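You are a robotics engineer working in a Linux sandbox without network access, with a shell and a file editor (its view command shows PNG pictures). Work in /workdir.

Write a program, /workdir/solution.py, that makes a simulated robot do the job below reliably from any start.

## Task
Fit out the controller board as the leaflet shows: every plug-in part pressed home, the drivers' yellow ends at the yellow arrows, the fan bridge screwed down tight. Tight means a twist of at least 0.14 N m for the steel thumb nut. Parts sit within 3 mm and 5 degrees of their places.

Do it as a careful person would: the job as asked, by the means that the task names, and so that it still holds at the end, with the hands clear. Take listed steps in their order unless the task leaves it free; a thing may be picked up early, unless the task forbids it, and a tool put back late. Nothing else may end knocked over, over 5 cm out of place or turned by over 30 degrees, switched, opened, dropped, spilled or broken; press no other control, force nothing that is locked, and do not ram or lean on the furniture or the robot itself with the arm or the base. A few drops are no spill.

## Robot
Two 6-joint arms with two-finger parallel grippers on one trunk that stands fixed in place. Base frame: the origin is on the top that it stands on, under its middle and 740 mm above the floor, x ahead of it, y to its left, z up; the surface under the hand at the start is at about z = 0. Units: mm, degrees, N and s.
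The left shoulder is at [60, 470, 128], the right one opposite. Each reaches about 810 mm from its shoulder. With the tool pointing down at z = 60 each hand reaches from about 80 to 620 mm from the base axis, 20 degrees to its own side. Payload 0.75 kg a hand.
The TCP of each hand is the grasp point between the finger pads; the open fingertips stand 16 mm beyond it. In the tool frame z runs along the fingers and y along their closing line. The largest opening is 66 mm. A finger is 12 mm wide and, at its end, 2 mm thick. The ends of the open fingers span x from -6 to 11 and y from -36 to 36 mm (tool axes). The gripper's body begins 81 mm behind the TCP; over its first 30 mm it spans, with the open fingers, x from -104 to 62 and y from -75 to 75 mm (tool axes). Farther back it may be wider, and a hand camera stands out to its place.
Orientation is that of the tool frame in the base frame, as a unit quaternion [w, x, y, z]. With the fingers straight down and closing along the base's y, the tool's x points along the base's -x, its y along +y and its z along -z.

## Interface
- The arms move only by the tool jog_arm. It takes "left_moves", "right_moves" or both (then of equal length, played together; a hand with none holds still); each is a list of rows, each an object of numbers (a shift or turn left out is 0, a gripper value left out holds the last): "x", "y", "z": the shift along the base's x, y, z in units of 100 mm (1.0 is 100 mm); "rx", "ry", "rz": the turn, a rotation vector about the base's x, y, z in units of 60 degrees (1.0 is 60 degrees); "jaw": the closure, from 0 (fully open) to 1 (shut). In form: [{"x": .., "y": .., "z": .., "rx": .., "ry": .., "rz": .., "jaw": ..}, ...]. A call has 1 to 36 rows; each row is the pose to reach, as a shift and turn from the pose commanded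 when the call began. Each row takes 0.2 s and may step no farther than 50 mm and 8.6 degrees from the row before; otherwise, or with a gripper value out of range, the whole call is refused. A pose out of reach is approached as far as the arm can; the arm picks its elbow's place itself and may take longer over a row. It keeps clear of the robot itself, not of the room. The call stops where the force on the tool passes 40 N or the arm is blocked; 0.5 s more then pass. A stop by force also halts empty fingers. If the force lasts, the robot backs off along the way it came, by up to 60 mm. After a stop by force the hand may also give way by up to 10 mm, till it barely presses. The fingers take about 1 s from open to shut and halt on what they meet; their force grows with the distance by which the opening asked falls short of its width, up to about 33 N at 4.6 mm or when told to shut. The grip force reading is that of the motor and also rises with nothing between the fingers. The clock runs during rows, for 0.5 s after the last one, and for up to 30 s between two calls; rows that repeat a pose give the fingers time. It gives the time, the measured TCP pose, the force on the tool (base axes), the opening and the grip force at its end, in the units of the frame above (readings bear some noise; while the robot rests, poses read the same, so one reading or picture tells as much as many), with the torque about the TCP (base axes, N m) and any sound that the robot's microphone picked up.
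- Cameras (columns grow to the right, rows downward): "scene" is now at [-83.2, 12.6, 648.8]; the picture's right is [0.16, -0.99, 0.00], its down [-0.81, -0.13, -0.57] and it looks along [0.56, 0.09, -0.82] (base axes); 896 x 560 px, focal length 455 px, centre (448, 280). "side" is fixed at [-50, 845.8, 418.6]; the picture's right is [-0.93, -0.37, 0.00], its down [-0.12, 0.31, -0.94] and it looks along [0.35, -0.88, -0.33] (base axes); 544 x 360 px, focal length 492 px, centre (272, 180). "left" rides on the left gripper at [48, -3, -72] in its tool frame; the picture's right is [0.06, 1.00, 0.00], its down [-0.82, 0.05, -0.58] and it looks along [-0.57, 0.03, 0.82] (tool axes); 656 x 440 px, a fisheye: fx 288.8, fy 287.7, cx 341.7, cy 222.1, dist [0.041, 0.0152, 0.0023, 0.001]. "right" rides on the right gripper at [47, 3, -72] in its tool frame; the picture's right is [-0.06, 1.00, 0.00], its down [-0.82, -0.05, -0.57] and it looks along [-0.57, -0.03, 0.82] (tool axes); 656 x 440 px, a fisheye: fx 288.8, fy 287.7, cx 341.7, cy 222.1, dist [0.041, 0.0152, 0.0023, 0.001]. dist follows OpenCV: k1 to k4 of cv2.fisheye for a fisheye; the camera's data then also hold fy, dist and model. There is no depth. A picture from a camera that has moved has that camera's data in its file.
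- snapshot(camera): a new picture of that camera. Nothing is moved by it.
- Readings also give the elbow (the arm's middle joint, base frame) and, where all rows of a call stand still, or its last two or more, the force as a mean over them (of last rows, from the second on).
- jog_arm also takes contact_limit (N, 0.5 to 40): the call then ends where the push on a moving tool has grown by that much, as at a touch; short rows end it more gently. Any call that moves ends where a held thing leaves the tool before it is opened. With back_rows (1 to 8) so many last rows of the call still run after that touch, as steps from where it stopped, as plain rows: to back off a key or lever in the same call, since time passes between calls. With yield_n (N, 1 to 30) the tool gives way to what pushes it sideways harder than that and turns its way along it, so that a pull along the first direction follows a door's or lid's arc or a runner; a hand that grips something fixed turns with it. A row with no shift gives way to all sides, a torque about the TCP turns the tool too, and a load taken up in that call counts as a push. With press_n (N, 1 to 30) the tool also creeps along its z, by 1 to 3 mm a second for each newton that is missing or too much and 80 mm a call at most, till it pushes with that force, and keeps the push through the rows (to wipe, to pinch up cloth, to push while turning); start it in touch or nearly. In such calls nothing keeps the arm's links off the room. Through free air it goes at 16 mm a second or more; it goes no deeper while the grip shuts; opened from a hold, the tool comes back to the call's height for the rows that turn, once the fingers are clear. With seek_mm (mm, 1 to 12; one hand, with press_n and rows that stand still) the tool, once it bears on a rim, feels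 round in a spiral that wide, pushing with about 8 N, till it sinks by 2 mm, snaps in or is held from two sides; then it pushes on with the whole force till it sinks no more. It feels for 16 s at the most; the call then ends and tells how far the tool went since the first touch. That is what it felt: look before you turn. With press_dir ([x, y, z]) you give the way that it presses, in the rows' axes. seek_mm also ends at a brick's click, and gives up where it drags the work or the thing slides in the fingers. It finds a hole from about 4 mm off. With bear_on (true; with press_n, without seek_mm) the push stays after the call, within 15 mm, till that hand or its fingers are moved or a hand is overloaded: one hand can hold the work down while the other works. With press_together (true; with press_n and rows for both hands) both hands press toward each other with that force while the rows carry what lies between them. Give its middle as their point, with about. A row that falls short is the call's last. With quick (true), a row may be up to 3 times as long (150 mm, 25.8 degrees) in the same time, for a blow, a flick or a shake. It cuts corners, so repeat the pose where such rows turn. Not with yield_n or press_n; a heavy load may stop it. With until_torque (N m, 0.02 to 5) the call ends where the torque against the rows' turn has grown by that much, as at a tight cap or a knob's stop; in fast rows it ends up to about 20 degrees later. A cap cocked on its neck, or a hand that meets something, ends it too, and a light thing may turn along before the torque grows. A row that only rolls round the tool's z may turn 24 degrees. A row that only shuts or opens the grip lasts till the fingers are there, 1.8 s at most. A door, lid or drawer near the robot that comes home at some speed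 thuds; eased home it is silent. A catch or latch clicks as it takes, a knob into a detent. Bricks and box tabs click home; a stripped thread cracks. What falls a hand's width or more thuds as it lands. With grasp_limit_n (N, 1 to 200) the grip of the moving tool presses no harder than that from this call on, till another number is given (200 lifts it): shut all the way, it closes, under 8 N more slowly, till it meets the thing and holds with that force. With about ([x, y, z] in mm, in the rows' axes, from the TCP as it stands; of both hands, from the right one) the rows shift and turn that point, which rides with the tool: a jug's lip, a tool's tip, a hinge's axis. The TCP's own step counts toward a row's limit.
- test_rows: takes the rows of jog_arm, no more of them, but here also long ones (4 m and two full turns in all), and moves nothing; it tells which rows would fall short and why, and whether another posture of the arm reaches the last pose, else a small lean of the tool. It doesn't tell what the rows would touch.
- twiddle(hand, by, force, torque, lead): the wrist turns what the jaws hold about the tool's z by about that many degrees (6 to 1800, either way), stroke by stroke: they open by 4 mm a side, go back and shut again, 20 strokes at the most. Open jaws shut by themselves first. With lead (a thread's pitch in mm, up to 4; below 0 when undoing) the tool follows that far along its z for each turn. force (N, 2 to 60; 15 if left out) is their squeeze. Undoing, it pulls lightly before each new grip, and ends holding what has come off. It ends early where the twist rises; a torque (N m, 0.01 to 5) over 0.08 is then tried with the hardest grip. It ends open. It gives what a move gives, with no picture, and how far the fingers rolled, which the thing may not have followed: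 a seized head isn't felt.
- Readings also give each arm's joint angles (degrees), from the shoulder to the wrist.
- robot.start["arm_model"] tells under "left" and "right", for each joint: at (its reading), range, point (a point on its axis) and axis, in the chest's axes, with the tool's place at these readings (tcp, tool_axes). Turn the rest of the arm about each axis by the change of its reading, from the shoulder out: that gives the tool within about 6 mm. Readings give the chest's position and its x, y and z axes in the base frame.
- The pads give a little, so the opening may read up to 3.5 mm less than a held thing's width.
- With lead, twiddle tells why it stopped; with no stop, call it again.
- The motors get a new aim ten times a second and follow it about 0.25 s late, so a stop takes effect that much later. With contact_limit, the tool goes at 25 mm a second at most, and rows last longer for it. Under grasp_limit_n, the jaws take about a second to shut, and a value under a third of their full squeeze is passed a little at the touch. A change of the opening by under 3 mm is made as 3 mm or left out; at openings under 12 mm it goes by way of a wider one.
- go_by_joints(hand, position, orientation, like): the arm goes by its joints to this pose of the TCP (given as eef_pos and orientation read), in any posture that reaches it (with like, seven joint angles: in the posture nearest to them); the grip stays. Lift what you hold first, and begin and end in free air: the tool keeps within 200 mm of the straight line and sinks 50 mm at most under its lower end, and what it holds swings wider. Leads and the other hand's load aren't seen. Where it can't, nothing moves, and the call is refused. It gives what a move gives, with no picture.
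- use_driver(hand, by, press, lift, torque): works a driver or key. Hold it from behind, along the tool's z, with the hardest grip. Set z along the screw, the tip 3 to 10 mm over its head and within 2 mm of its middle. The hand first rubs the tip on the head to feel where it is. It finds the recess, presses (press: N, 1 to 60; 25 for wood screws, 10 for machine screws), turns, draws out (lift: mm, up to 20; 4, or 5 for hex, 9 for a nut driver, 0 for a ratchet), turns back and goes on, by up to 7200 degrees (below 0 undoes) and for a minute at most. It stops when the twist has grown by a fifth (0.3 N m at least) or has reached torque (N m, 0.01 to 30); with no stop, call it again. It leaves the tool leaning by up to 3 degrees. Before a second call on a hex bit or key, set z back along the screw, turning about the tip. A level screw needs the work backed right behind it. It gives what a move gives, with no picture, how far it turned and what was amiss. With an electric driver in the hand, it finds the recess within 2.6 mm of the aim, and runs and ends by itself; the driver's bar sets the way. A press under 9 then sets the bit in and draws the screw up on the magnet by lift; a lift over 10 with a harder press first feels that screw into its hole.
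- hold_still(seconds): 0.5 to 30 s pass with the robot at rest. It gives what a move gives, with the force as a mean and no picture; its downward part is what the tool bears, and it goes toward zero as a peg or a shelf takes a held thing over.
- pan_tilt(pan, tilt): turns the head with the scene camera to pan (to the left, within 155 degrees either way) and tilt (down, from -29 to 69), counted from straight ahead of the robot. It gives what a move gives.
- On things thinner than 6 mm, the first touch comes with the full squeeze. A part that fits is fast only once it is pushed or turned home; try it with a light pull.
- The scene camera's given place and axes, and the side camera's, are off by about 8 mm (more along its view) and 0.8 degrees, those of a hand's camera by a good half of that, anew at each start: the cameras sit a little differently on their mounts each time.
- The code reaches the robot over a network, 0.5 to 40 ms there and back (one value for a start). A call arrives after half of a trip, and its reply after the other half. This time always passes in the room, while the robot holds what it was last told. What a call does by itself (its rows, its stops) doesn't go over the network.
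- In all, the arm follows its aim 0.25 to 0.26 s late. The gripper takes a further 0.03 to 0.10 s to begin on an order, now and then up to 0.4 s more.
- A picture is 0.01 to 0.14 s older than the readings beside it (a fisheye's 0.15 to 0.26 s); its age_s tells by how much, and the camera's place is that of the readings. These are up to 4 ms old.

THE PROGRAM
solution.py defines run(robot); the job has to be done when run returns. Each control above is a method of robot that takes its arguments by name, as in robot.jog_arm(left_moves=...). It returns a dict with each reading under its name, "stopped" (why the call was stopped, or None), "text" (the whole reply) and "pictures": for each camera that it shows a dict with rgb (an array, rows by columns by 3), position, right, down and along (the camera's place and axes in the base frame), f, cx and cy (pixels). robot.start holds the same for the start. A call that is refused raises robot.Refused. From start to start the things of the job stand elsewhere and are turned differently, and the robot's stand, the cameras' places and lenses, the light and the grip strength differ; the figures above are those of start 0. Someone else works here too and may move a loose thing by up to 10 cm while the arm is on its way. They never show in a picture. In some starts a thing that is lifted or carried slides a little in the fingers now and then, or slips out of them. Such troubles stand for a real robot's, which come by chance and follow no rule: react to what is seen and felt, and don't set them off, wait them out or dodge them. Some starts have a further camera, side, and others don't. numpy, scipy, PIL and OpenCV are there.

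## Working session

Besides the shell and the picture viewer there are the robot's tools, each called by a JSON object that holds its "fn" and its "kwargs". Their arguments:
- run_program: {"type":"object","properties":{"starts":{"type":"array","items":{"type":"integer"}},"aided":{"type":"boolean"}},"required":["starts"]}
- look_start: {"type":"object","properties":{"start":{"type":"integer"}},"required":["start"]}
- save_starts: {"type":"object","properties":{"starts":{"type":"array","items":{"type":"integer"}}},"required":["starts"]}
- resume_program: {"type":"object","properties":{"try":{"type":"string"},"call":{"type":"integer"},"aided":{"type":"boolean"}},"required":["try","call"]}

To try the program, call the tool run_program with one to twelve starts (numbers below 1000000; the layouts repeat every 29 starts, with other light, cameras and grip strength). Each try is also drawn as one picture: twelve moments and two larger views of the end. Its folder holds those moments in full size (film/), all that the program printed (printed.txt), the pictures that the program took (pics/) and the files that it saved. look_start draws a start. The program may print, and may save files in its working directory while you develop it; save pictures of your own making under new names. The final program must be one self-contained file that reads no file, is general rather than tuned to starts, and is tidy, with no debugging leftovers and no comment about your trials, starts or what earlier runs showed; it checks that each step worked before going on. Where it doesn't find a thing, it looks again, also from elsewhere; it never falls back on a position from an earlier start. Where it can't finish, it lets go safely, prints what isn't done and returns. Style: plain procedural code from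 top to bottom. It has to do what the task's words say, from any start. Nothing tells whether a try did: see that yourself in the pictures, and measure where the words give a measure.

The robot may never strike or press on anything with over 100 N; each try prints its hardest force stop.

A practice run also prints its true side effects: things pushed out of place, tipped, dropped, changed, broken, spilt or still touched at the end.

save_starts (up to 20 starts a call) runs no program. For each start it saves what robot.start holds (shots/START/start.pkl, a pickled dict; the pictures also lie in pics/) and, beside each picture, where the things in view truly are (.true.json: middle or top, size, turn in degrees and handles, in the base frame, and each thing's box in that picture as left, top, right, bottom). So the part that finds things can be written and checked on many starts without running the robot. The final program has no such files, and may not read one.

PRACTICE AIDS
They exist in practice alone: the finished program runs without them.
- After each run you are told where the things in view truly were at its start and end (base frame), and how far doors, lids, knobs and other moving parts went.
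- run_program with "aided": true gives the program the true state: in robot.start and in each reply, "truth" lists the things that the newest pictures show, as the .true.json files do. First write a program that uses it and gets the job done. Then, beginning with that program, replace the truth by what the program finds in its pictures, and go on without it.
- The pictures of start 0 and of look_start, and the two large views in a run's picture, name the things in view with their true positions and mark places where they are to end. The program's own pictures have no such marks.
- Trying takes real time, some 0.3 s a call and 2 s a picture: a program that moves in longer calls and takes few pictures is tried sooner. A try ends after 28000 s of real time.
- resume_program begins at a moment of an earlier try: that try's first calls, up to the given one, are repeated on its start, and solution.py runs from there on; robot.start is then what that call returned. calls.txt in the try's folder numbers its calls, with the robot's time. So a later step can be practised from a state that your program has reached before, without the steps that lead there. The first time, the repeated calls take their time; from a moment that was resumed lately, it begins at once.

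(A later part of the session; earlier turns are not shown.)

```bash
cd /workdir && cat src/d_grid.py src/e_edges.py src/f_search.py
```

```text
# ---------------------------------------------------------------- where a camera is: the mat's grid

GRID_PITCH = 50.0


def mat_mask(image):
    red, green, blue = cv2.split(blur(image, 1.5) + 2)
    mat = (blue > 1.25 * red) & (blue < 3.6 * red) & (green > 1.1 * red) & (blue > 1.12 * green) & (blue < 1.85 * green)
    return (mat & (blue > 35)).astype(np.uint8)


def grid_marks(view):
    """Rays to bits of the mat's lines, in the camera's frame, the axis that each bit fixes and its strength."""
    eye = view.pose[:3, 3]
    cell = max(eye[2], 110) / 170
    steps = np.arange(-300, 300) * cell
    ground = np.stack([*np.meshgrid(eye[0] + steps, eye[1] + steps, indexing="ij"), np.zeros((600, 600))], -1)
    pixels = pixels_of(view, ground).astype(np.float32)
    red, green, blue = cv2.split(blur(view.image, 0.6) + 4)
    light = cv2.remap(np.log(0.6 * red + 0.4 * green), pixels, None, cv2.INTER_LINEAR)
    on_mat = cv2.remap(cv2.erode(mat_mask(view.image), np.ones((3, 3))), pixels, None, cv2.INTER_NEAREST)
    points, axes, strengths = [], [], []
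    for axis in (0, 1):
        flat, mat = (light, on_mat) if axis == 0 else (light.T.copy(), on_mat.T.copy())
        smooth = cv2.GaussianBlur(flat, (19, 7), sigmaX=4.0, sigmaY=0.9)[:, 4::9]
        mat = cv2.erode(mat, np.ones((9, 13)), borderValue=0)[:, 4::9] > 0
        above, below = smooth - np.roll(smooth, 3, 0), smooth - np.roll(smooth, -3, 0)
        ridge = (above + below) / 2
        before, after = np.roll(ridge, 1, 0), np.roll(ridge, -1, 0)
        floor = max(0.012, 3.5 * np.median(np.abs(ridge[mat]))) if mat.any() else 1
        peak = mat & (ridge > before) & (ridge >= after) & (ridge > floor) & (ridge < 0.3)
        i, k = np.nonzero(peak & (np.minimum(above, below) > 0.45 * ridge))
        across = i + 0.5 * (before - after)[i, k] / (before + after - 2 * ridge)[i, k]
        found = (np.c_[across, 4 + 9 * k] - 300) * cell
        points.append(found if axis == 0 else found[:, ::-1])
        axes.append(np.full(len(i), axis))
        strengths.append(np.minimum(ridge[i, k] / floor, 2.5))
    points = np.concatenate(points)
    rays = unit(np.c_[points, np.full(len(points), -eye[2])]) @ view.pose[:3, :3]
    return Record(rays=rays, axes=np.concatenate(axes), strengths=np.concatenate(strengths))


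def grid_lock(view, marks, spread):
    """Searches the camera's turn and height for those at which the marks repeat with the grid's pitch.

    Returns that pose, and where the lines then lie modulo the pitch."""
    rays = marks.rays @ view.pose[:3, :3].T
    weights = marks.strengths * rays[:, 2] ** 2
    random = np.random.default_rng(0)
    width = np.array([spread, spread, spread, 0.8 * spread])
    tries = random.normal(size=(2500, 4)) * width
    for _ in range(6):
        turned = np.einsum("hij,nj->hni", Rotation.from_rotvec(tries[:, :3]).as_matrix(), rays, optimize=True)
        height = view.pose[2, 3] * (1 + tries[:, 3:])
        ground = np.where(marks.axes == 0, turned[..., 0], turned[..., 1]) * height / -turned[..., 2]
        waves = weights * np.exp(2j * np.pi / GRID_PITCH * ground.astype(np.float32))
        sums = np.array([waves[:, marks.axes == axis].sum(1) for axis in (0, 1)]).T
        order = np.argsort(-np.abs(sums).sum(1))
        best, phase = tries[order[0]], np.angle(sums[order[0]]) * GRID_PITCH / (2 * np.pi)
        width *= 0.5
        tries = np.r_[tries[order[:10]], np.repeat(tries[order[:10]], 30, 0) + random.normal(size=(300, 4)) * width]
    locked = nudged(view.pose, np.r_[0, 0, view.pose[2, 3] * best[3], best[:3]])
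    return locked, locked[:2, 3] + phase


def grid_terms(camera, marks, origin):
    """How far the marks miss the grid's lines, in pixels, and how a nudge of the camera changes that."""
    rays = marks.rays @ camera[:3, :3].T
    across = np.eye(3)[marks.axes]
    ranges = camera[2, 3] / -np.minimum(rays[:, 2], -0.05)
    along = np.sum((camera[:3, 3] + rays * ranges[:, None]) * across, 1) - origin[marks.axes]
    normals = across + np.outer(np.sum(rays * across, 1) / -np.minimum(rays[:, 2], -0.05), Z)
    scale = 290 / (ranges * norm(normals, axis=1))
    misses = ((along + GRID_PITCH / 2) % GRID_PITCH - GRID_PITCH / 2) * scale
    return misses, np.c_[normals, np.cross(rays * ranges[:, None], normals)] * scale[:, None]


# ---------------------------------------------------------------- matching the edges of shapes with pictures

PIXELS_PER_RADIAN = 290.0


def trace(things, eye, rays):
    """What unit rays from the eye meet first, the mat at the latest: range, thing (-1: mat), paint and normal."""
    hits = Record(ranges=np.minimum(eye[2] / np.maximum(-rays[:, 2], 1e-3), 2000), things=np.full(len(rays), -1),
                  paints=np.zeros(len(rays), int), normals=np.tile(Z, (len(rays), 1)))
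    for index, thing in enumerate(things):
        turn, shape = thing.pose[:3, :3], thing.shape
        local_eye = (eye - thing.pose[:3, 3]) @ turn
        offset = turn @ (shape.middle - local_eye)
        along = rays @ offset
        near = np.nonzero(offset @ offset - along * np.abs(along) < shape.radius ** 2)[0]
        if len(near):
            ranges, solids, faces = cast(shape.seen, local_eye, rays[near] @ turn)
            first = ranges < hits.ranges[near] + 1.5 * (hits.things[near] < 0)
            near, solids, faces = near[first], solids[first], faces[first]
            hits.ranges[near], hits.things[near], hits.paints[near] = ranges[first], index, shape.paints[solids]
            hits.normals[near] = shape.seen.planes[solids, faces, :3] @ turn.T
    return hits


def visible_edges(view, thing, others):
    """The edge samples of a thing that a view should show, and the change of tone expected across each."""
    eye, edges = view.pose[:3, 3], thing.shape.edges
    planes = thing.shape.seen.planes[edges.solids[:, None], edges.faces]
    facing = planes[..., :3] @ carry(inverse(thing.pose), eye) > planes[..., 3]
    points = carry(thing.pose, edges.points)
    inside = sample(view.valid, pixels_of(view, points)) > 0.99
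    index = np.nonzero(inside & np.where(edges.rounded, facing.sum(1) == 1, facing.any(1)))[0]
    rays, tangents = points[index] - eye, edges.tangents[index] @ thing.pose[:3, :3].T
    ranges = norm(rays, axis=1)
    across = np.cross(rays / ranges[:, None], tangents)
    spans = norm(across, axis=1) * edges.lengths[index] * PIXELS_PER_RADIAN / ranges
    across = unit(across)
    side = across * ranges[:, None] * 0.9 / PIXELS_PER_RADIAN
    hits = trace([thing, *others, *view.fingers], eye, unit(np.r_[rays - side, rays + side]))
    own, paints = hits.things.reshape(2, -1) == 0, hits.paints.reshape(2, -1)
    normals, depths = hits.normals.reshape(2, -1, 3), hits.ranges.reshape(2, -1) - ranges
    slack = 0.3 + 1.2 * ranges / PIXELS_PER_RADIAN / np.maximum(0.2, np.abs(np.sum(normals * unit(rays), 2)))
    tones = np.sqrt(PAINT_COLOURS[paints] * (0.75 + 0.25 * normals[..., 2:]))
    seen = (own & (np.abs(depths) < slack)).any(0) & (depths > -slack).all(0) & (spans > 0.7)
    seen &= (paints[0] != paints[1]) | (np.sum(normals[0] * normals[1], 0 + 1) < 0.85) | (depths.max(0) > 4)
    return Record(index=index[seen], points=edges.points[index[seen]], across=across[seen], spans=spans[seen],
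                  changes=(tones[1] - tones[0])[seen] * ~SHINY[paints[:, seen]].any(0)[:, None],
                  paints=paints[:, seen], own=own[:, seen])


def edge_terms(view, place, edges, reach):
    """Looks for each edge up to reach pixels to both sides of where a thing at this place would show it.

    Returns how far off each was found, its weight, and how a nudge of the thing moves it."""
    eye, points = view.pose[:3, 3], carry(place, edges.points)
    sizes = norm(points - eye, axis=1, keepdims=True) / PIXELS_PER_RADIAN
    across = unit(edges.across - unit(points - eye) * np.sum(edges.across * unit(points - eye), 1, keepdims=True))
    middle = pixels_of(view, points)
    sideways = pixels_of(view, points + across * sizes) - middle
    lengthways = pixels_of(view, points + np.cross(across, unit(points - eye)) * sizes) - middle
    lengthways *= np.minimum(edges.spans, 9)[:, None] / 3
    steps = np.arange(-np.ceil(2 * reach) - 3, np.ceil(2 * reach) + 4) / 2
    pixels = middle[:, None, None] + steps[:, None, None] * sideways[:, None, None] \
        + np.array([-1, 0, 1])[:, None] * lengthways[:, None, None]
    profile = sample(view.sharp, pixels).mean(2)
    slopes = (profile[:, 3:-1] + profile[:, 4:] - profile[:, 1:-3] - profile[:, :-4]) / 3
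    to_tones = 0.5 / np.sqrt(profile[:, 3:-3] + 4)
    before, here, after = (norm(part * to_tones, axis=2) for part in (slopes[:, :-2], slopes[:, 1:-1], slopes[:, 2:]))
    agreement = np.einsum("nsk,nk->ns", slopes[:, 1:-1] * to_tones, unit(edges.changes)) / (here + 1e-6)
    sureness = np.clip(norm(edges.changes, axis=1, keepdims=True) / 2.5, 0, 1)
    offsets = steps[3:-3] + 0.25 * (before - after) / np.minimum(before + after - 2 * here, -1e-6)
    scores = ((here > before) & (here >= after)) * here ** 2 / (here ** 2 + view.grain ** 2) * here ** 0.25
    scores *= 1 - sureness * np.clip(0.55 - agreement, 0, 0.95)
    best = (scores * np.exp(-0.5 * (steps[3:-3] / (0.6 * reach)) ** 2)).argmax(1)
    rows = np.arange(len(best))
    weights = np.minimum(scores[rows, best], 1) * np.minimum(edges.spans, 6) / 6
    moves = np.c_[across, np.cross(points - place[:3, 3], across)] / sizes
    return np.clip(offsets[rows, best], -reach, reach), weights, moves


def tapered(misses, width):
    return np.maximum(0, 1 - (misses / width) ** 2) ** 2


# ---------------------------------------------------------------- telling paints apart

LEVELS = 32


def paint_table():
    """For each paint, how likely each colour is under any shade and sheen; the last row is for unknown things."""
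    random = np.random.default_rng(1)
    count, rows = 60000, []
    for colour, shiny in [*zip(PAINT_COLOURS, SHINY), (np.full(3, 190.0), True)]:
        light = (colour / 255) ** 2.2 * np.exp(random.normal(-0.25, 1.0 if shiny else 0.55, (count, 1)))
        light *= np.exp(random.normal(0, 0.3 if shiny else 0.1, (count, 3)))
        if shiny:
            mirrored = PAINT_COLOURS[random.integers(len(PAINTS) if len(rows) == len(PAINTS) else 1, size=count)]
            light *= np.where(random.random((count, 1)) < 0.3, 2 * (mirrored / 255) ** 2.2, 1)
        light *= np.where(random.random((count, 1)) < 0.25, random.uniform(0.1, 0.7, (count, 1)), 1)
        light += np.where(random.random((count, 1)) < 0.12, random.exponential(0.1, (count, 1)), random.exponential(0.005, (count, 1)))
        colours = 255 * light ** (1 / 2.2) + random.normal(0, 2.5, (count, 3))
        counts = np.bincount(colour_cells(colours), minlength=LEVELS ** 3).reshape((LEVELS,) * 3)
        rows.append(gaussian_filter(counts / count, 0.6, mode="reflect").ravel() + 2e-7)
    return np.array(rows, np.float32)


def colour_cells(colours):
    levels = (np.sqrt(np.clip(colours, 0, 244) / 245) * LEVELS).astype(int)
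    return (levels[..., 0] * LEVELS + levels[..., 1]) * LEVELS + levels[..., 2]


PAINT_TABLE = paint_table()


def background_odds(cells, paints):
    """How likely each pixel's colour is if it shows what is known to be there, allowing for small errors of place."""
    odds = 0.15 * PAINT_TABLE[-1][cells]
    for paint in np.unique(paints):
        share = np.minimum(2 * blur((paints == paint).astype(np.float32), 1.5), 1)
        odds += 0.85 * share * PAINT_TABLE[paint][cells]
    return odds


def paint_evidence(cells, background, paint):
    return np.log(np.clip(PAINT_TABLE[paint, cells] / background, 0.08, 12))


# ---------------------------------------------------------------- finding how a part lies

PATCH, PATCH_CELL, SAMPLES, BEARINGS = 128, 0.55, 72, 8


def sphere_points(count):
    heights = 1 - (2 * np.arange(count) + 1) / count
    angles = np.arange(count) * np.pi * (3 - np.sqrt(5))
    return np.c_[np.sqrt(1 - heights ** 2)[:, None] * np.c_[np.cos(angles), np.sin(angles)], heights]


ASPECT_DIRECTIONS = sphere_points(260)


@functools.cache
def aspects(kind):
    """For each direction to look from: evenly spread points of the faces and of the edges that are seen."""
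    shape, random, rows = SHAPES[kind], np.random.default_rng(2), []
    steps = np.linspace(-shape.radius, shape.radius, 44)
    flat = np.stack(np.meshgrid(steps, steps), -1).reshape(-1, 2)
    edges = shape.edges
    planes = shape.seen.planes[edges.solids[:, None], edges.faces]
    for direction in ASPECT_DIRECTIONS:
        eye = shape.middle + 150 * direction
        rays = unit(shape.middle + flat @ frame(direction, X + 0.3 * Y)[:, :2].T - eye)
        ranges, solids, _ = cast(shape.seen, eye, rays)
        hit = np.nonzero(solids >= 0)[0]
        faces = hit[np.linspace(0, len(hit) - 1, SAMPLES).astype(int)]
        facing = (planes[..., :3] @ eye > planes[..., 3]).sum(1)
        clear = cast(shape.seen, eye, unit(edges.points - eye))[0] > norm(edges.points - eye, axis=1) - 0.5
        weights = edges.lengths * norm(np.cross(edges.tangents, direction), axis=1) * clear
        weights *= np.where(edges.rounded, facing == 1, facing > 0) * np.where(facing == 1, 1, 0.6) * shape.boldness
        chosen = np.searchsorted(np.cumsum(weights), (np.arange(SAMPLES) + random.random()) / SAMPLES * weights.sum())
        rows.append((eye + rays[faces] * ranges[faces, None], shape.paints[solids[faces]], len(hit) * (steps[1] - steps[0]) ** 2,
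                     edges.points[chosen], edges.tangents[chosen], weights.sum()))
    faces, paints, areas, points, tangents, lengths = (np.array(column) for column in zip(*rows))
    return Record(points=(np.concatenate([faces, points], 1) - shape.middle).astype(np.float32), paints=paints,
                  areas=areas, tangents=tangents.astype(np.float32), lengths=lengths)


def make_patch(view, centre, known):
    """A view redrawn as seen straight toward centre, with what known things lead one to expect in it."""
    eye = view.pose[:3, 3]
    depth = norm(centre - eye)
    axes = frame(centre - eye, view.pose[:3, 0])
    steps = (np.arange(PATCH) - (PATCH - 1) / 2) * PATCH_CELL
    rays = unit(np.stack([*np.meshgrid(steps, steps), np.full((PATCH, PATCH), depth)], -1)) @ axes.T
    pixels = pixels_of(view, eye + rays)
    colours = sample(view.smooth, pixels)
    hits = trace([*known, *view.fingers], eye, rays.reshape(-1, 3))
    paints = hits.paints.reshape(PATCH, PATCH)
    cells = colour_cells(colours)
    hidden = (paints == PAINT_NAMES.index("finger")) & (hits.ranges.reshape(PATCH, PATCH) < depth - 22)
    usable = cv2.erode(((sample(view.valid, pixels) > 0.99) & ~hidden).astype(np.uint8), np.ones((5, 5))).astype(np.float32)
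    tones = blur(np.sqrt(colours + 4), 0.8)
    slopes = np.stack([cv2.Sobel(tones, cv2.CV_32F, *order, scale=1 / 8) for order in ((1, 0), (0, 1))], -1)
    angles = np.arange(BEARINGS) * np.pi / BEARINGS
    strengths = norm(slopes @ np.array([-np.sin(angles), np.cos(angles)], np.float32), axis=2)
    strengths = np.maximum(strengths - 0.6 * np.roll(strengths, BEARINGS // 2, 2), 0)
    lines = strengths ** 2 / (strengths ** 2 + (0.8 * view.grain) ** 2)
    expected = cv2.dilate((cv2.morphologyEx(hits.paints.reshape(PATCH, PATCH).astype(np.uint8), cv2.MORPH_GRADIENT, np.ones((3, 3))) > 0).astype(np.uint8), np.ones((3, 3)))
    lines = (lines * (1 - 0.5 * expected[..., None]) - 0.25) * usable[..., None]
    return Record(view=view, eye=eye, axes=axes, depth=depth, rays=rays, cells=cells, usable=usable, lines=lines,
                  ranges=hits.ranges.reshape(PATCH, PATCH), background=background_odds(cells, paints), colours=colours)


def patch_maps(patch, kind, softness):
    """The evidence for each paint of a kind of part, and for edges of each bearing, blurred by softness."""
    paints = np.zeros((len(PAINTS), PATCH, PATCH), np.float32)
    for paint in np.unique(SHAPES[kind].paints):
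        paints[paint] = blur(paint_evidence(patch.cells, patch.background, paint) * patch.usable, 0.5 * softness)
    spread = cv2.dilate(patch.lines, cv2.getStructuringElement(cv2.MORPH_ELLIPSE, (2 * int(softness) + 1,) * 2))
    return paints.ravel(), np.moveaxis(blur(spread, 0.6 * softness), 2, 0).ravel()


def quick_scores(kind, patches, maps, turns, middles):
    table, total = aspects(kind), 0
    for patch, (paints, lines) in zip(patches, maps):
        aspect = (np.einsum("hij,hi->hj", turns, patch.eye - middles) @ ASPECT_DIRECTIONS.T).argmax(1)
        into = (turns.transpose(0, 2, 1) @ patch.axes).astype(np.float32)
        points = table.points[aspect] @ into + ((middles - patch.eye) @ patch.axes).astype(np.float32)[:, None]
        spots = points[..., :2] * (np.float32(patch.depth / PATCH_CELL) / points[..., 2:]) + np.float32(PATCH / 2)
        spots = np.clip(spots, 0, PATCH - 1).astype(np.int32)
        spots = spots[..., 1] * PATCH + spots[..., 0]
        seen = points[..., 2] < patch.ranges.ravel()[spots] + 4
        tangents = table.tangents[aspect] @ into[:, :, :2]
        bearings = np.rint(np.arctan2(tangents[..., 1], tangents[..., 0]) * (BEARINGS / np.pi)).astype(np.int32) % BEARINGS
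        faces = paints[table.paints[aspect] * PATCH ** 2 + spots[:, :SAMPLES]] * seen[:, :SAMPLES]
        edges = lines[bearings * PATCH ** 2 + spots[:, SAMPLES:]] * seen[:, SAMPLES:]
        nearness = (patch.depth / points[:, 0, 2]) ** 2
        total = total + nearness * (faces.mean(1) * table.areas[aspect] + 4 * edges.mean(1) * table.lengths[aspect])
    return total / len(patches)


def lowest_points(kind, turns, middles):
    shape = SHAPES[kind]
    return (turns[:, 2] @ (shape.corners - shape.middle).T).min(1) + middles[:, 2]


def likely_poses(kind, patches, centre):
    """The few poses of a part near centre that agree best with the patches, by a search over all its turns."""
    random = np.random.default_rng(3)
    flats = np.array([frame(up, np.roll(up, 1)).T for up in (X, -X, Y, -Y, Z, -Z)])
    yaws = Rotation.from_rotvec(np.outer(np.arange(24) * np.pi / 12, Z)).as_matrix()
    turns = np.r_[(yaws[:, None] @ flats).reshape(-1, 3, 3), Rotation.random(500, random).as_matrix()]
    middles = np.tile(centre, (len(turns), 1))
    for keep, brood, shake, twist, softness in ((644, 4, 3.0, 0.05, 3), (200, 8, 2.2, 0.14, 3), (100, 12, 1.3, 0.12, 2),
                                                (50, 20, 0.9, 0.09, 2), (25, 30, 0.5, 0.06, 1), (14, 40, 0.3, 0.035, 1)):
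        maps = [patch_maps(patch, kind, softness) for patch in patches]
        steps = random.normal(size=(keep, brood, 6)) * np.repeat([shake, twist], 3)
        steps[:, 0] = 0
        turns = Rotation.from_rotvec(steps[..., 3:].reshape(-1, 3)).as_matrix() @ np.repeat(turns[:keep], brood, 0)
        middles = (middles[:keep, None] + steps[..., :3]).reshape(-1, 3)
        middles[:, 2] -= np.minimum(lowest_points(kind, turns, middles), 0)
        scores = quick_scores(kind, patches, maps, turns, middles).reshape(keep, brood)
        best = np.arange(keep) * brood + scores.argmax(1)
        best = best[np.argsort(-scores.max(1))]
        turns, middles = turns[best], middles[best]
        repeats = np.tril(likeness(kind, turns, turns) > np.cos(1.5 * twist + 0.1), -1).any(1)
        order = np.argsort(repeats, kind="stable")
        turns, middles = turns[order], middles[order]
    return [pose(turn, middle - turn @ SHAPES[kind].middle) for turn, middle in zip(turns[:6], middles)]


def likeness(kind, first, second):
    """The cosine of the angle between turns, where turns that a part's symmetry makes alike count as the same."""
    axes = np.einsum("aik,bik->abk", first, second)
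    if kind == "nut":
        return axes[..., 2]
    sideways = axes[..., 0] + axes[..., 1]
    return (axes[..., 2] + (sideways if kind == "driver" or kind in PLUG_WIDTHS else np.abs(sideways)) - 1) / 2


def refine(thing, views, known, reaches=(3, 2, 1.5, 1.2), prior=np.diag(np.repeat([3, 0.15], 3) ** -2.0)):
    """Moves a thing till its edges meet those in the views. Returns the share of its edges that were met."""
    first = thing.pose
    for number, reach in enumerate(reaches):
        if number % 2 == 0:
            seen = [visible_edges(view, thing, known) for view in views]
        matrix, pull = prior, prior @ step_between(thing.pose, first)
        met = total = 0
        for view, edges in zip(views, seen):
            if len(edges.index):
                misses, weights, moves = edge_terms(view, thing.pose, edges, reach)
                weights = weights * thing.shape.boldness[edges.index]
                met += np.sum(weights * tapered(misses, 1.5))
                total += np.sum(np.minimum(edges.spans, 6) / 6 * thing.shape.boldness[edges.index])
                weighted = moves.T * weights * tapered(misses, 1.2 * reach) / 0.5 ** 2
                matrix, pull = matrix + weighted @ moves, pull + weighted @ misses
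        thing.pose = nudged(thing.pose, np.linalg.solve(matrix, pull))
    thing.certainty = matrix
    return met / max(total, 1)


def exact_score(thing, patches):
    """The evidence of the colours for a thing, in mm2 a view, from drawing it into the patches."""
    total = 0
    for patch in patches:
        hits = trace([thing], patch.eye, patch.rays.reshape(-1, 3))
        own = (hits.things == 0) & (hits.ranges < patch.ranges.ravel() + 1)
        evidence = paint_evidence(patch.cells.ravel()[own], patch.background.ravel()[own], hits.paints[own])
        total += evidence @ patch.usable.ravel()[own] * PATCH_CELL ** 2
    return total / len(patches)


def fit_part(kind, centre, views, known):
    """The part of this kind near centre as the views show it, with a score for how well it agrees."""
    patches = [make_patch(view, centre, known) for view in views]
    found = []
    for place in likely_poses(kind, patches, centre):
        thing = Record(kind=kind, shape=SHAPES[kind], pose=place)
        thing.met = refine(thing, views, known)
        thing.colour = exact_score(thing, patches)
        thing.score = thing.colour + 500 * (thing.met - 0.3)
        found.append(thing)
    return sorted(found, key=lambda thing: -thing.score)
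```

```bash
cd /workdir && cat src/g_look.py src/h_move.py src/i_room.py
```

```text
# ---------------------------------------------------------------- taking pictures with the hands

def make_view(picture, camera):
    """A picture with its colours balanced on the mat."""
    lens = Record(focal=np.array([picture["f"], picture.get("fy", picture["f"])]),
                  centre=np.array([picture["cx"], picture["cy"]]), dist=picture.get("dist"))
    image = picture["rgb"].astype(np.float32)
    rows, columns = np.indices(image.shape[:2])
    valid = (np.minimum(rows, image.shape[0] - 1 - rows) > 2) & (np.minimum(columns, image.shape[1] - 1 - columns) > 2)
    if lens.dist is not None:
        valid &= np.hypot(columns - lens.centre[0], rows - lens.centre[1]) < 1.11 * lens.focal[0]
    mat = (mat_mask(image) > 0) & valid
    gains = PAINT_COLOURS[0] / np.median(image[mat], 0) if mat.sum() > 3000 else np.ones(3)
    noise = 1.5 * np.median(np.abs(image - blur(image, 1.0))[valid]) * gains.mean()
    balanced = np.where(image > 250, np.maximum(image * gains, image), image * gains).astype(np.float32)
    return Record(lens=lens, pose=camera, image=balanced, valid=valid.astype(np.float32), fingers=[],
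                  smooth=blur(balanced, 0.55 + 0.08 * noise), sharp=blur(balanced, 0.5), grain=0.3 + 0.03 * noise)


def locate(view, doubt, origin, board, others):
    """Corrects a view's pose, known to within doubt, by the grid and the board. Returns what they tell of it."""
    guess, prior = view.pose, inverse(doubt)
    marks = grid_marks(view)
    spread = np.sqrt(np.trace(doubt[3:, 3:]) / 3)
    if spread > 0.009 and len(marks.rays) > 25:
        view.pose, lines = grid_lock(view, marks, 1.2 * spread)
        step = step_between(guess, view.pose)
        likely = doubt[:2, 2:] @ np.linalg.solve(doubt[2:, 2:], step[2:])
        view.pose[:2, 3] += likely + (origin - lines - likely + GRID_PITCH / 2) % GRID_PITCH - GRID_PITCH / 2
        marks = grid_marks(view)
    for number, reach in enumerate((8, 5, 3, 2, 1.5, 1.2)):
        misses, moves = grid_terms(view.pose, marks, origin)
        weights = marks.strengths * tapered(misses, 1.2 * reach) / 0.5 ** 2
        view.marks_met = np.sum(np.abs(misses) < 1), len(misses)
        matrix, pull = moves.T * weights @ moves, -moves.T * weights @ misses
        if board is not None and number > 1:
            if number % 2 == 0:
                edges = visible_edges(view, board, others)
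            if len(edges.index) > 10:
                misses, weights, moves = edge_terms(view, board.pose, edges, reach)
                moves[:, 3:] += np.cross(board.pose[:3, 3] - view.pose[:3, 3], moves[:, :3])
                weighted = moves.T * weights * tapered(misses, 1.2 * reach) / 0.7 ** 2
                matrix, pull = matrix + weighted @ moves, pull - weighted @ misses
        view.pose = nudged(view.pose, np.linalg.solve(matrix + prior, pull + prior @ step_between(view.pose, guess)))
    return matrix


def look(job, arm):
    """A picture of a hand's camera, with the camera's true pose. The arm's model learns from it."""
    picture = job.robot.snapshot(camera=arm.hand)["pictures"][arm.hand]
    joints = joints_for(arm, read_camera(picture) @ inverse(arm.mount), arm.joints)
    camera, moves = model_camera(arm, joints)
    view = make_view(picture, camera)
    view.hand, view.gap, view.joints, view.picture = arm.hand, arm.gap, joints, picture
    view.fingers = fingers_at(camera @ arm.grip, arm.gap)
    held = [arm.held] if arm.held else []
    if job.grid is None:
        view.pose, job.grid = grid_lock(view, grid_marks(view), 0.06)
    certainty = locate(view, moves @ arm.doubt @ moves.T + np.diag((1.5 * MODEL_NOISE) ** 2), job.grid, job.board, job.things + held)
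    met, count = view.marks_met
    view.located = met > 0.6 * count and np.linalg.eigvalsh(certainty * np.outer(MODEL_NOISE, MODEL_NOISE))[0] > 0.5
    if view.located:
        arm.sightings = arm.sightings[:24] + arm.sightings[24:][-30:] + [
            Record(joints=joints, pose=view.pose, certainty=inverse(inverse(certainty) + np.diag(MODEL_NOISE ** 2)))]
        calibrate(arm, 3 if len(arm.sightings) < 8 else 1)
        camera = model_camera(arm, joints)[0]
        arm.fix = Record(camera=camera, step=step_between(camera, view.pose))
    elif met <= 0.6 * count:
        view.pose = camera
    arm.joints = joints
    view.tool = view.pose @ arm.grip
    view.fingers = fingers_at(view.tool, arm.gap)
    return view


def find_fingers(arm, views):
    """Measures where the fingers are in the camera's frame, from their outline in some views."""
    tool = inverse(true_mount(arm))
    prior = np.diag(np.repeat([1.0, 0.006], 3) ** -2)
    first = tool
    for reach in (6, 4, 3, 2, 1.5):
        matrix, pull = prior, prior @ step_between(tool, first)
        for view in views:
            level = Record(**{**vars(view), "pose": shift(0, 0, 500), "fingers": []})
            for finger in fingers_at(level.pose @ tool, view.gap):
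                edges = visible_edges(level, finger, [])
                misses, weights, moves = edge_terms(level, finger.pose, edges, reach)
                moves[:, 3:] += np.cross(finger.pose[:3, 3] - level.pose[:3, 3] - tool[:3, 3], moves[:, :3])
                outline = (edges.own.sum(0) == 1) & (edges.points[:, 2] > -25)
                weighted = moves.T * weights * outline * tapered(misses, 1.2 * reach) / len(views)
                matrix, pull = matrix + weighted @ moves, pull + weighted @ misses
        tool = nudged(tool, np.linalg.solve(matrix, pull))
    arm.grip = tool


# ---------------------------------------------------------------- moving the arms

TIP = np.array([3.2, 0, 16.3])
ROW_MM, ROW_DEGREES, ROW_COUNT = 46, 8.2, 36


def take_reply(job, reply):
    job.reply = reply
    for arm in job.arms.values():
        arm.joints = joints_for(arm, read_tool(reply, arm.hand), np.delete(reply[arm.hand + "_joint angles"], 2) + arm.zeros)
        arm.gap = reply[arm.hand + "_finger_gap"]
    return reply


def between(first, last, share):
    return nudged(first, share * step_between(first, last))


def play(job, arm, commands, jaw=None, **options):
    """Sends commanded poses as rows, split where they step too far. Returns the last reply."""
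    poses = [arm.command]
    for command in commands:
        first = poses[-1]
        count = int(max(distance(first, command) / ROW_MM, angle_between(first, command) / ROW_DEGREES)) + 1
        poses += [between(first, command, k / count) for k in range(1, count + 1)]
    arm.jaw = arm.jaw if jaw is None else jaw
    for first in range(1, len(poses), ROW_COUNT):
        batch = poses[first:first + ROW_COUNT]
        steps = [step_between(arm.command, command) / np.repeat([100, np.radians(60)], 3) for command in batch]
        rows = [dict(zip(("x", "y", "z", "rx", "ry", "rz"), step.tolist())) for step in steps]
        if jaw is not None:
            rows[0]["jaw"] = float(jaw)
        reply = take_reply(job, job.robot.jog_arm(**{arm.hand + "_moves": rows}, **options))
        arm.command = batch[-1]
        if reply["stopped"] or "press_n" in options:
            arm.command, arm.in_step = resting_command(arm), False
            break
    return reply


def resting_command(arm):
    """The command at which the joints have no pull to leave their places."""
    return chain(arm, arm.joints + arm.leads[:, 0])[0]


def swing(job, arm, joints, rest=True):
    """Moves by the joints. This also makes the commanded pose a known one again after a stop."""
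    first = arm.joints
    sides = np.sign(joints - first) * (np.abs(joints - first) > 0.3)
    aim = joints + arm.leads[:, 0] + sides * arm.leads[:, 1]
    command = chain(arm, aim)[0]
    x, y, z, w = Rotation.from_matrix(command[:3, :3]).as_quat()
    reply = take_reply(job, job.robot.go_by_joints(hand=arm.hand, position=command[:3, 3].tolist(), orientation=[w, x, y, z],
                                                   like=np.insert(aim - arm.zeros, 2, 0).tolist()))
    arm.command, arm.in_step = (resting_command(arm), False) if reply["stopped"] else (command, True)
    if rest and not reply["stopped"]:
        play(job, arm, [chain(arm, joints + arm.leads[:, 0])[0]])
        learn_leads(arm, first, joints, sides * (np.abs(joints - first) > 3), 0.2)
    return not reply["stopped"]


def learn_leads(arm, first, wanted, sides, noise=0.08):
    """Updates, for each joint, how far it sags and how far friction holds it back."""
    for joint, side in enumerate(sides):
        doubt = arm.lead_doubts[joint]
        doubt += np.diag([0.3, 0.1]) ** 2 * min(1, 0.01 + np.abs(wanted - first).max() / 90) * FRICTION[joint]
        if side:
            along = np.array([1, side])
            gain = doubt @ along / (along @ doubt @ along + noise ** 2)
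            arm.leads[joint] += gain * np.clip(wanted[joint] - arm.joints[joint], -1, 1)
            doubt -= np.outer(gain, along @ doubt)


def drive(job, arm, path, jaw=None, holds=2, relax=True, **options):
    """Takes the joints along a path of readings, aiming each past its friction, and lets them rest at the end."""
    first = arm.joints
    aims, last, sides = [], first, np.zeros(6)
    for joints in path:
        moved = np.abs(joints - last) > 0.025
        sides, last = np.where(moved, np.sign(joints - last), sides), np.where(moved, joints, last)
        aims.append(joints + arm.leads[:, 0] + sides * arm.leads[:, 1])
    aims += aims[-1:] * holds + [path[-1] + arm.leads[:, 0]] * relax
    reply = play(job, arm, [chain(arm, aim)[0] for aim in aims], jaw, **options)
    if arm.in_step and holds:
        learn_leads(arm, first, path[-1], sides)
    return reply


def line_path(arm, joints, tool, step):
    """Joint readings that take the tool straight from where it is at joints to a pose."""
    first, path = tool_at(arm, joints), [joints]
    count = int(max(distance(first, tool) / step, angle_between(first, tool) / 7)) + 1
    for k in range(1, count + 1):
        path.append(joints_to(arm, between(first, tool, k / count), path[-1]))
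    return path[1:]


def tip_miss(arm, tool):
    return carry(tool_at(arm), TIP) - carry(tool, TIP)


def settle(job, arm, tool, within, tries=4):
    """Brings the fingertips to a pose to within so many mm, by small corrections."""
    for _ in range(tries):
        if norm(tip_miss(arm, tool)) < within and angle_between(tool_at(arm), tool) < 0.5 + within / 2:
            break
        drive(job, arm, line_path(arm, arm.joints, tool, 6))


# ---------------------------------------------------------------- the room that a hand needs and has

MAP_CORNER, MAP_SIZE = np.array([-150, -450]), (900, 1200)
MARGINS = (0.6, 1.5, 3, 12)
BODY = planes_of([box((-104, 66), (-76, 76), (-200, -81), "finger")])


def skin(solids, spacing):
    """Points on the sides of solids, in rings that lie closer where a solid is narrow."""
    points = []
    for solid in solids:
        share, length = 0, norm(solid.upper[0] - solid.lower[0])
        while share < 1:
            ring = solid.lower + share * (solid.upper - solid.lower)
            step = spacing * np.clip(norm(ring[2] - ring[0]) / 25, 0.45, 1.2)
            for a, b in zip(ring, np.roll(ring, -1, 0)):
                points += list(np.linspace(a, b, int(norm(b - a) / step) + 1, endpoint=False))
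            share += step / length
    return np.array(points)


FINGER_SKIN = skin(finger_solids(1), 4.5)
BODY_SKIN = np.array([(x, y, z) for x in np.linspace(-104, 66, 10) for y in np.linspace(-76, 76, 9)
                      for z in np.linspace(-81, -200, 6) if z == -81 or abs(y) == 76 or x in (-104, 66)])


def finger_points(gaps, reach=100):
    """Points on both fingers, up to reach behind the tips, in the tool's frame for each opening."""
    points = FINGER_SKIN[FINGER_SKIN[:, 2] > TIP[2] - reach] + np.multiply.outer(np.asarray(gaps) / 2, Y)[..., None, :]
    return np.concatenate([points, points * [1, -1, 1]], -2)


def carry_each(poses, points):
    return points @ np.swapaxes(poses[..., :3, :3], -1, -2) + poses[..., None, :3, 3]


def relief(things):
    """Maps of how high things stand, one mm a cell, widened by each of the margins."""
    heights = np.zeros(MAP_SIZE, np.float32)
    for thing in things:
        for solid, planes in zip(thing.shape.firm, thing.shape.bulk.planes):
            corners = carry(thing.pose, np.r_[solid.lower, solid.upper])[:, :2] - MAP_CORNER
            low = np.clip(np.floor(corners.min(0)), 0, MAP_SIZE).astype(int)
            high = np.clip(np.ceil(corners.max(0)) + 1, 0, MAP_SIZE).astype(int)
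            normals = planes[:, :3] @ thing.pose[:3, :3].T
            rises = np.where(np.abs(normals[:, 2]) < 1e-4, 1e-4, normals[:, 2])
            cells = np.moveaxis(np.mgrid[low[0]:high[0], low[1]:high[1]], 0, 2) + MAP_CORNER
            levels = (planes[:, 3] + normals @ thing.pose[:3, 3] - cells @ normals[:, :2].T) / rises
            top, bottom = levels[..., rises > 0].min(2), levels[..., rises < 0].max(2)
            window = heights[low[0]:high[0], low[1]:high[1]]
            np.maximum(window, np.where(top >= bottom, top, 0), out=window)
    discs = [(np.hypot(*np.mgrid[-int(m) - 1:int(m) + 2, -int(m) - 1:int(m) + 2]) <= m + 0.45).astype(np.uint8) for m in MARGINS]
    return [cv2.dilate(heights, disc) for disc in discs]


def headroom(heights, points):
    """How far the lowest of each set of points lies over a map of heights."""
    cells = np.clip(np.rint(points[..., :2] - MAP_CORNER).astype(np.int32), 0, np.array(MAP_SIZE) - 1)
    return (points[..., 2] - heights[cells[..., 0], cells[..., 1]]).min(-1)


def side_room(maps, points):
    """The widest margin that each set of points keeps from things; below zero by as much as it sinks into them."""
    room = np.minimum(headroom(maps[0], points) - 0.7, 0)
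    for margin, heights in zip(MARGINS[:3], maps):
        room = np.where(headroom(heights, points) >= 0.7, margin, room)
    return room


def hand_headroom(maps, tools, gap, carried=np.zeros((0, 3))):
    """How far a hand, and points that it carries, stay over things and a wide margin round them."""
    return headroom(maps[-1], carry_each(tools, np.r_[finger_points(gap)[::5], BODY_SKIN, carried]))


def hands_apart(tool, gap, tools, gaps, reach=45):
    """How far the fingers of hands at some poses stay from those of another hand."""
    relative = inverse(tool) @ tools
    rooms = []
    for points, width in ((carry_each(relative, finger_points(gaps, reach)), gap),
                          (carry_each(inverse(relative), finger_points(gap, reach)), np.reshape(gaps, (-1, 1)))):
        points[..., 1] = np.abs(points[..., 1]) - width / 2
        rooms.append(clearance(FINGERS[1].bulk, points.reshape(-1, 3)).reshape(len(tools), -1).min(1))
    return np.minimum(*rooms)


def bodies_apart(tool, tools):
    """How far hands at some poses stay from the body of another hand, and it from theirs."""
    points = np.r_[BODY_SKIN, finger_points(30)[::9]]
    return np.minimum(*(clearance(BODY, carry_each(relative, points).reshape(-1, 3)).reshape(len(tools), -1).min(1)
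                        for relative in (inverse(tool) @ tools, inverse(tools) @ tool)))


# ---------------------------------------------------------------- ways to grip a part

# The blocks by which each kind of part may be pinched, as ranges of x, y and z.
GRIP_BLOCKS = {"driver": [((-4.5, 9.4), (-6.35, 6.35), (4.05, 17)), ((-10.2, 10.2), (-7.6, 7.6), (0, 4.05))],
               "red fuse": [((-2.4, 2.4), (-9.5, 9.5), (0, 12.2))], "blue fuse": [((-2.4, 2.4), (-9.5, 9.5), (0, 12.2))],
               "relay": [((-7.6, 7.6), (-11.5, 11.5), (0, 24.8))], "memory stick": [((-4, 4), (-8.5, 8.5), (0.5, 33.5))],
               "nut": [((-9.8, 9.8), (-9.8, 9.8), (4, 13.1))], "bridge": [((-19.6, 19.6), (-19.6, 19.6), (6, 21))],
               **{name: [((-5.9, 5.9), (-width / 2, width / 2), (0, 13.9))] for name, width in PLUG_WIDTHS.items()}}
PAD = np.array([(x, 0, TIP[2] - depth) for depth in (0, 1.4, 2.8, 4.2, 5.6) for x in TIP[0] + np.linspace(-4.5, 4.5, 10)])


def select(record, index):
    return Record(**{name: column[index] for name, column in vars(record).items()})


@functools.cache
def grips_of(kind):
    """Tool poses in a part's frame at which the fingertips can pinch it, with its width there and how well it is held."""
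    tools, widths, holds = [], [], []
    for ranges in np.array(GRIP_BLOCKS[kind], float):
        for closing in (0, 1):
            across, face = 1 - closing, ranges.copy()
            if kind == "nut":
                face[across] = -2.6, 2.6
            spots = np.tile(face.mean(1), (49, 1))
            spots[:, [across, 2]] = np.reshape(np.meshgrid(*np.linspace(face[[across, 2], 0] + 0.8, face[[across, 2], 1] - 0.8, 7).T), (2, -1)).T
            for angle in range(0, 360, 15):
                for side in (1, -1):
                    approach = turn_about(np.eye(3)[closing], angle) @ -Z
                    turn = frame(approach, np.cross(side * np.eye(3)[closing], approach))
                    pads = spots[:, None] + (PAD - TIP) @ turn.T
                    inside = np.clip(np.minimum(pads - face[:, 0], face[:, 1] - pads)[..., [across, 2]].min(2) + 0.5, 0, 1)
                    tips = inside.reshape(49, 5, 10)[:, 0] * inside.reshape(49, 5, 10)[:, 2]
                    lever = np.abs(tips @ (PAD[:10, 0] - TIP[0])) / (tips.sum(1) + 1e-6)
                    for index in np.nonzero(tips.sum(1) > 3)[0]:
                        tools.append(pose(turn, spots[index] - turn @ TIP))
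                        widths.append(np.ptp(ranges[closing]))
                        holds.append(np.sqrt(inside[index].mean()) - 0.08 * lever[index])
    grips = Record(tools=np.array(tools), widths=np.array(widths), holds=np.array(holds))
    points = finger_points(grips.widths, 22)[:, ::2] * [1.15, 1, 1] - [0.5, 0, 0]
    clear = np.min([clearance(SHAPES[kind].bulk, carry_each(grips.tools, points + back * Z).reshape(-1, 3)).reshape(len(points), -1).min(1)
                    for back in (1, -5, -11)], 0)
    grips = select(grips, clear > -0.2)
    if kind == "nut":
        turns = np.array([pose(turn_about(Z, angle)) for angle in (0, 22.5, 45, 67.5)])
        grips = Record(tools=(turns[:, None] @ grips.tools).reshape(-1, 4, 4), widths=np.tile(grips.widths, 4), holds=np.tile(grips.holds, 4))
    return grips
```

```bash
cd /workdir && cat src/j_travel.py src/k_survey.py solution.py mont.py t16.py; ls v | tail -30; ls data
```

```text
# ---------------------------------------------------------------- getting from place to place

UPRIGHT_WRIST = np.array([0, 0, 0, 0, 60, 0])


def make_thing(kind, place):
    return Record(kind=kind, shape=SHAPES[kind], pose=place)


def obstacle(solids, place):
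    return Record(kind="obstacle", pose=place, shape=Record(firm=solids, bulk=planes_of(solids)))


def surroundings(job, board):
    """What stands round the board's work place: the robot itself, the leaflets, the tray and the neighbours' things."""
    robot = [cylinder(0, 0, 58, (0, 16), "black"), cylinder(0, 0, 36, (0, 900), "black")]
    for arm in job.arms.values():
        robot += [cylinder(*arm.shoulder[:2], 110, (0, 25), "black"), cylinder(*arm.shoulder[:2], 80, (0, 200), "black")]
    leaflets = loft([(x, y, 0) for x, y in ((222, -240), (460, -240), (460, 600), (222, 600))],
                    [(x, y, 330) for x, y in ((330, -240), (460, -240), (460, 600), (330, 600))], "paper")
    beside = [box((-200, 140), (-600, -315), (0, 42), "paper"), box((-200, 222), (370, 600), (0, 130), "paper"),
              box((-80, 100), (250, 370), (0, 26), "tray")]
    return [obstacle(robot, np.eye(4)), obstacle([leaflets, *beside], board)]


def room_maps(job, *without):
    things = [thing for thing in job.things if not any(thing is other for other in without)]
    return relief([*job.surroundings, *things] + [job.board] * (job.board is not None))


def other_arm(job, arm):
    return job.arms["left" if arm.hand == "right" else "right"]


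def carried_points(arm):
    return carry(arm.held.in_hand, arm.held.shape.edges.points[::6]) if arm.held else np.zeros((0, 3))


def way_is_clear(job, arm, maps, stops):
    """Whether the hand passes over all things and by the other hand, going by its joints from stop to stop."""
    path = np.concatenate([np.linspace(a, b, int(np.abs((b - a) / [2, 2, 2, 4, 4, 8]).max()) + 2) for a, b in zip(stops, stops[1:])])
    tools = np.array([model_camera(arm, joints)[0] for joints in path]) @ arm.grip
    rooms = np.minimum(hand_headroom(maps, tools, arm.gap, carried_points(arm)), bodies_apart(tool_at(other_arm(job, arm)), tools) - 10)
    leaving = norm(tools[:, :3, 3] - tools[0, :3, 3], axis=1) < 25
    return (rooms > np.where(leaving, min(rooms[0] - 2, 3), 3)).all()


def route(job, arm, maps, goal):
    """Stops on a clear way to these joints, or None. The shoulder lifts the arm as far as is needed."""
    for rises in sorted(itertools.product((0, 5, 10, 18, 30), repeat=2), key=sum):
        stops = [joints - rise * np.eye(6)[1] for joints, rise in zip((arm.joints, goal), rises) if rise] + [goal]
        if way_is_clear(job, arm, maps, [arm.joints, *stops]):
            return stops


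def travel(job, arm, maps, goal):
    """Takes an arm to these joints by a clear way, sending the other one home if it is in the way."""
    stops, other = route(job, arm, maps, goal), other_arm(job, arm)
    if stops is None and not other.held and np.abs(other.joints - other.home).max() > 5:
        go_home(job, other, maps)
        stops = route(job, arm, maps, goal)
    return stops is not None and follow(job, arm, stops)


def follow(job, arm, stops):
    try:
        return all(swing(job, arm, joints, rest=joints is stops[-1]) for joints in stops)
    except job.robot.Refused:
        return False


def go_home(job, arm, maps):
    stops = route(job, arm, maps, arm.home)
    return stops is not None and follow(job, arm, stops)


def viewing_poses(arm, target, reach, headings, slopes, raised=15):
    """The tool poses at which the camera sees target from this far, raised degrees above the picture's middle.

    It looks toward each heading (degrees about z), each slope (degrees) away from straight down."""
    turns = np.array([turn_about(Z, heading) @ turn_about(Y, -slope) @ frame(-Z, Y) for heading in headings for slope in slopes])
    return np.array([pose(turn @ turn_about(X, -raised), target - reach * turn[:, 2]) for turn in turns]) @ arm.grip


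def look_at(job, arm, maps, target, reach, heading, slope=20, leeway=40):
    """A view of target from about this side, or None if the hand cannot get there."""
    turns, leans = np.linspace(-leeway, leeway, 2 * (leeway // 20) + 1), np.array([0, -8, 8, -16, 16, 26])
    tools = viewing_poses(arm, target, reach, heading + turns, slope + leans)
    joints = joints_to(arm, tools, UPRIGHT_WRIST)
    costs = np.add.outer(np.abs(turns), 1.5 * np.abs(leans)).ravel()
    costs[(joint_room(arm, joints) < 3) | (hand_headroom(maps, tools, arm.gap, carried_points(arm)) < 8)] = np.inf
    for index in np.argsort(costs)[:3]:
        if costs[index] < np.inf and travel(job, arm, maps, joints[index]):
            return look(job, arm)


# ---------------------------------------------------------------- surveying the work place

# Where each hand looks in the survey, from the board's middle, and toward which heading.
SURVEY = {"left": [(0, 0, 0), (140, 170, 50), (20, 190, 100), (-130, 130, 60), (-30, 120, -130), (-150, -20, -170),
                   (-40, -120, -100), (110, -70, -50), (150, 60, 10), (10, 20, -90)],
          "right": [(0, -150, 90), (-140, -170, 160), (-30, -130, 200), (130, -180, 50), (120, -210, -10), (-100, -200, -60),
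                    (10, -190, 10)]}


def board_from_above(view):
    """The pose of the board's green rectangle in a view, to some millimetres, or None."""
    steps = np.arange(-100, 700, 2.0)
    ground = np.stack([*np.meshgrid(steps, steps - 150), np.full((400, 400), PCB_TOP)], -1)
    red, green, blue = cv2.split(sample(view.smooth, pixels_of(view, ground)) + 4)
    mask = cv2.morphologyEx(((green > 1.35 * red) & (green > 1.15 * blue)).astype(np.uint8), cv2.MORPH_CLOSE, np.ones((5, 5)))
    _, labels, stats, _ = cv2.connectedComponentsWithStats(cv2.morphologyEx(mask, cv2.MORPH_OPEN, np.ones((3, 3))))
    if len(stats) < 2:
        return None
    middle, sides, angle = cv2.minAreaRect(ground[labels == 1 + stats[1:, cv2.CC_STAT_AREA].argmax()][:, :2].astype(np.float32))
    if abs(max(sides) - 192) > 30 or abs(min(sides) - 124) > 25:
        return None
    return pose(turn_about(Z, (angle + 90 * (sides[0] > sides[1]) + 90) % 180 - 90), (*middle, 0))


def find_board(job):
    """Looks for the board with the head's camera, with the arms lifted aside if they hide it."""
    picture = job.robot.start["pictures"]["scene"]
    for pan in (25, 0, 50, -30, None):
        place = board_from_above(make_view(picture, read_camera(picture)))
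        if place is not None or pan is None:
            return place
        for arm in job.arms.values():
            follow(job, arm, [arm.home])
        take_reply(job, job.robot.pan_tilt(pan=pan, tilt=58))
        take_reply(job, job.robot.hold_still(seconds=0.5))
        picture = job.robot.snapshot(camera="scene")["pictures"]["scene"]


def survey(job, arm, place):
    """Views of the mat from high above. They calibrate the arm and show where its fingers are."""
    maps = relief([*job.surroundings, obstacle([box((-300, 230), (-320, 400), (0, 70), "mat")], place)])
    views = [look_at(job, arm, maps, carry(place, (x, y, 0)), 230, heading) for x, y, heading in SURVEY[arm.hand]]
    views = [view for view in views if view and view.located]
    find_fingers(arm, views[-5:])
    return views
import sys; sys.path.insert(0,'/workdir')
from xp import *
def run(robot):
    job=new_job(robot); rng=np.random.default_rng(5); OUT={'start':{k:v for k,v in robot.start.items()}}
    flat=[np.full(MAP_SIZE,70,np.float32)]
    for hand,spots in (('left',LEFT),('right',RIGHT)):
        A=job.arms[hand]; S=[]; home=A.joints.copy()
        def snap():
            p=job.robot.snapshot(camera=hand)['pictures'][hand]; S.append((p,job.reply[hand+'_joint angles'],A.joints-prev))
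        for p,yaw,pitch in spots: prev=A.joints; swing(job,A,joints_to(A,down(yaw,p,pitch),[0,0,0,0,60,0])); snap()
        n=0
        while n<26:
            Rm=Rotation.random(random_state=rng).as_matrix()
            if not 0.1<-Rm[2,2]<0.9: continue
            T=pose(Rm,[rng.uniform(190,340),rng.uniform(-40,200 if hand=='left' else 80),rng.uniform(100,170)]); C=T@A.mount
            if C[2,2]>-0.55: continue
            hit=C[:3,3]-C[:3,2]*C[2,3]/C[2,2]
            if not(150<hit[0]<430 and 0<hit[1]<330): continue
            q=joints_to(A,T,[0,0,0,0,60,0])
            if joint_room(A,q)<6: continue
            path=np.array([chain(A,A.joints+(q-A.joints)*s)[0] for s in np.linspace(0,1,25)])
            if hand_headroom(flat,path,66).min()<5 or carry_each(path,BODY_SKIN)[...,0].max()>480 or np.hypot(*carry_each(path,BODY_SKIN)[...,:2].T).min()<90: continue
            prev=A.joints
            try: swing(job,A,q)
            except robot.Refused as e: print('refused',e); continue
            if np.abs(A.joints-q).max()>2: print('off',A.joints-q,job.reply['stopped'])
            snap(); n+=1
        q=A.joints-[0,25,0,0,0,0]; swing(job,A,q); swing(job,A,home); OUT[hand]=S
    pickle.dump(OUT,open('/workdir/data/tilt_%s.pkl'%os.getcwd().split('start')[-1],'wb'))
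import sys,cv2,numpy as np
def mont(files,cols,out,scale=1.0):
    ims=[cv2.imread(f) if isinstance(f,str) else f for f in files]
    ims=[cv2.resize(i,None,fx=scale,fy=scale,interpolation=cv2.INTER_CUBIC if scale>1 else cv2.INTER_AREA) for i in ims]
    h=max(i.shape[0] for i in ims);w=max(i.shape[1] for i in ims)
    rows=(len(ims)+cols-1)//cols
    o=np.zeros((rows*h,cols*w,3),np.uint8)
    for k,i in enumerate(ims):
        o[k//cols*h:k//cols*h+i.shape[0],k%cols*w:k%cols*w+i.shape[1]]=i
    cv2.imwrite(out,o)
if __name__=='__main__':
    mont(sys.argv[4:],int(sys.argv[2]),sys.argv[1],float(sys.argv[3]))
from xp import *
for st in range(40):
    s=pickle.load(open(f'shots/{st}/start.pkl','rb')); p=s['pictures']['scene']; P=board_from_above(make_view(p,read_camera(p)))
    print(st,None if P is None else (P[:2,3].round().tolist(),round(np.degrees(turn_vector(P)[2]))),end='; ')
job=Record(arms={h:make_arm(s,h) for h in('left','right')}); place=shift(285,170,0); job.surroundings=surroundings(job,place)
maps=relief([*job.surroundings, obstacle([box((-300, 230), (-320, 400), (0, 70), "mat")], place)])
for h,A in job.arms.items():
    print('\nhome',chain(A,A.home)[0][:3,3],hand_headroom(maps,chain(A,A.home)[0],66))
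    for x,y,hd in SURVEY[h]:
        T=viewing_poses(A,carry(place,(x,y,0)),230,[hd],[20,12,28,36]); q=joints_to(A,T,UPRIGHT_WRIST); t=time.time(); r=route(job,A,maps,q[0]) if joint_room(A,q[0])>0 else None
        print(x,y,hd,joint_room(A,q).round(),hand_headroom(maps,T,66).round(),q[0].round(),r and len(r),'%.2f'%(time.time()-t))
        if r: A.joints=q[0]
    A.joints=A.home
a.png
a_close12.png
a_close5.png
a_views1.png
e1.png
e2.png
m1.png
m2.png
boardfit.pkl
close1.pkl
close12.pkl
close5.pkl
fric.pkl
grip.pkl
loc.pkl
log1.pkl
partposes.pkl
settle.pkl
stiff2678.pkl
stiff3174.pkl
stiff3627.pkl
stiff3661.pkl
tilt.pkl
views1.pkl
```

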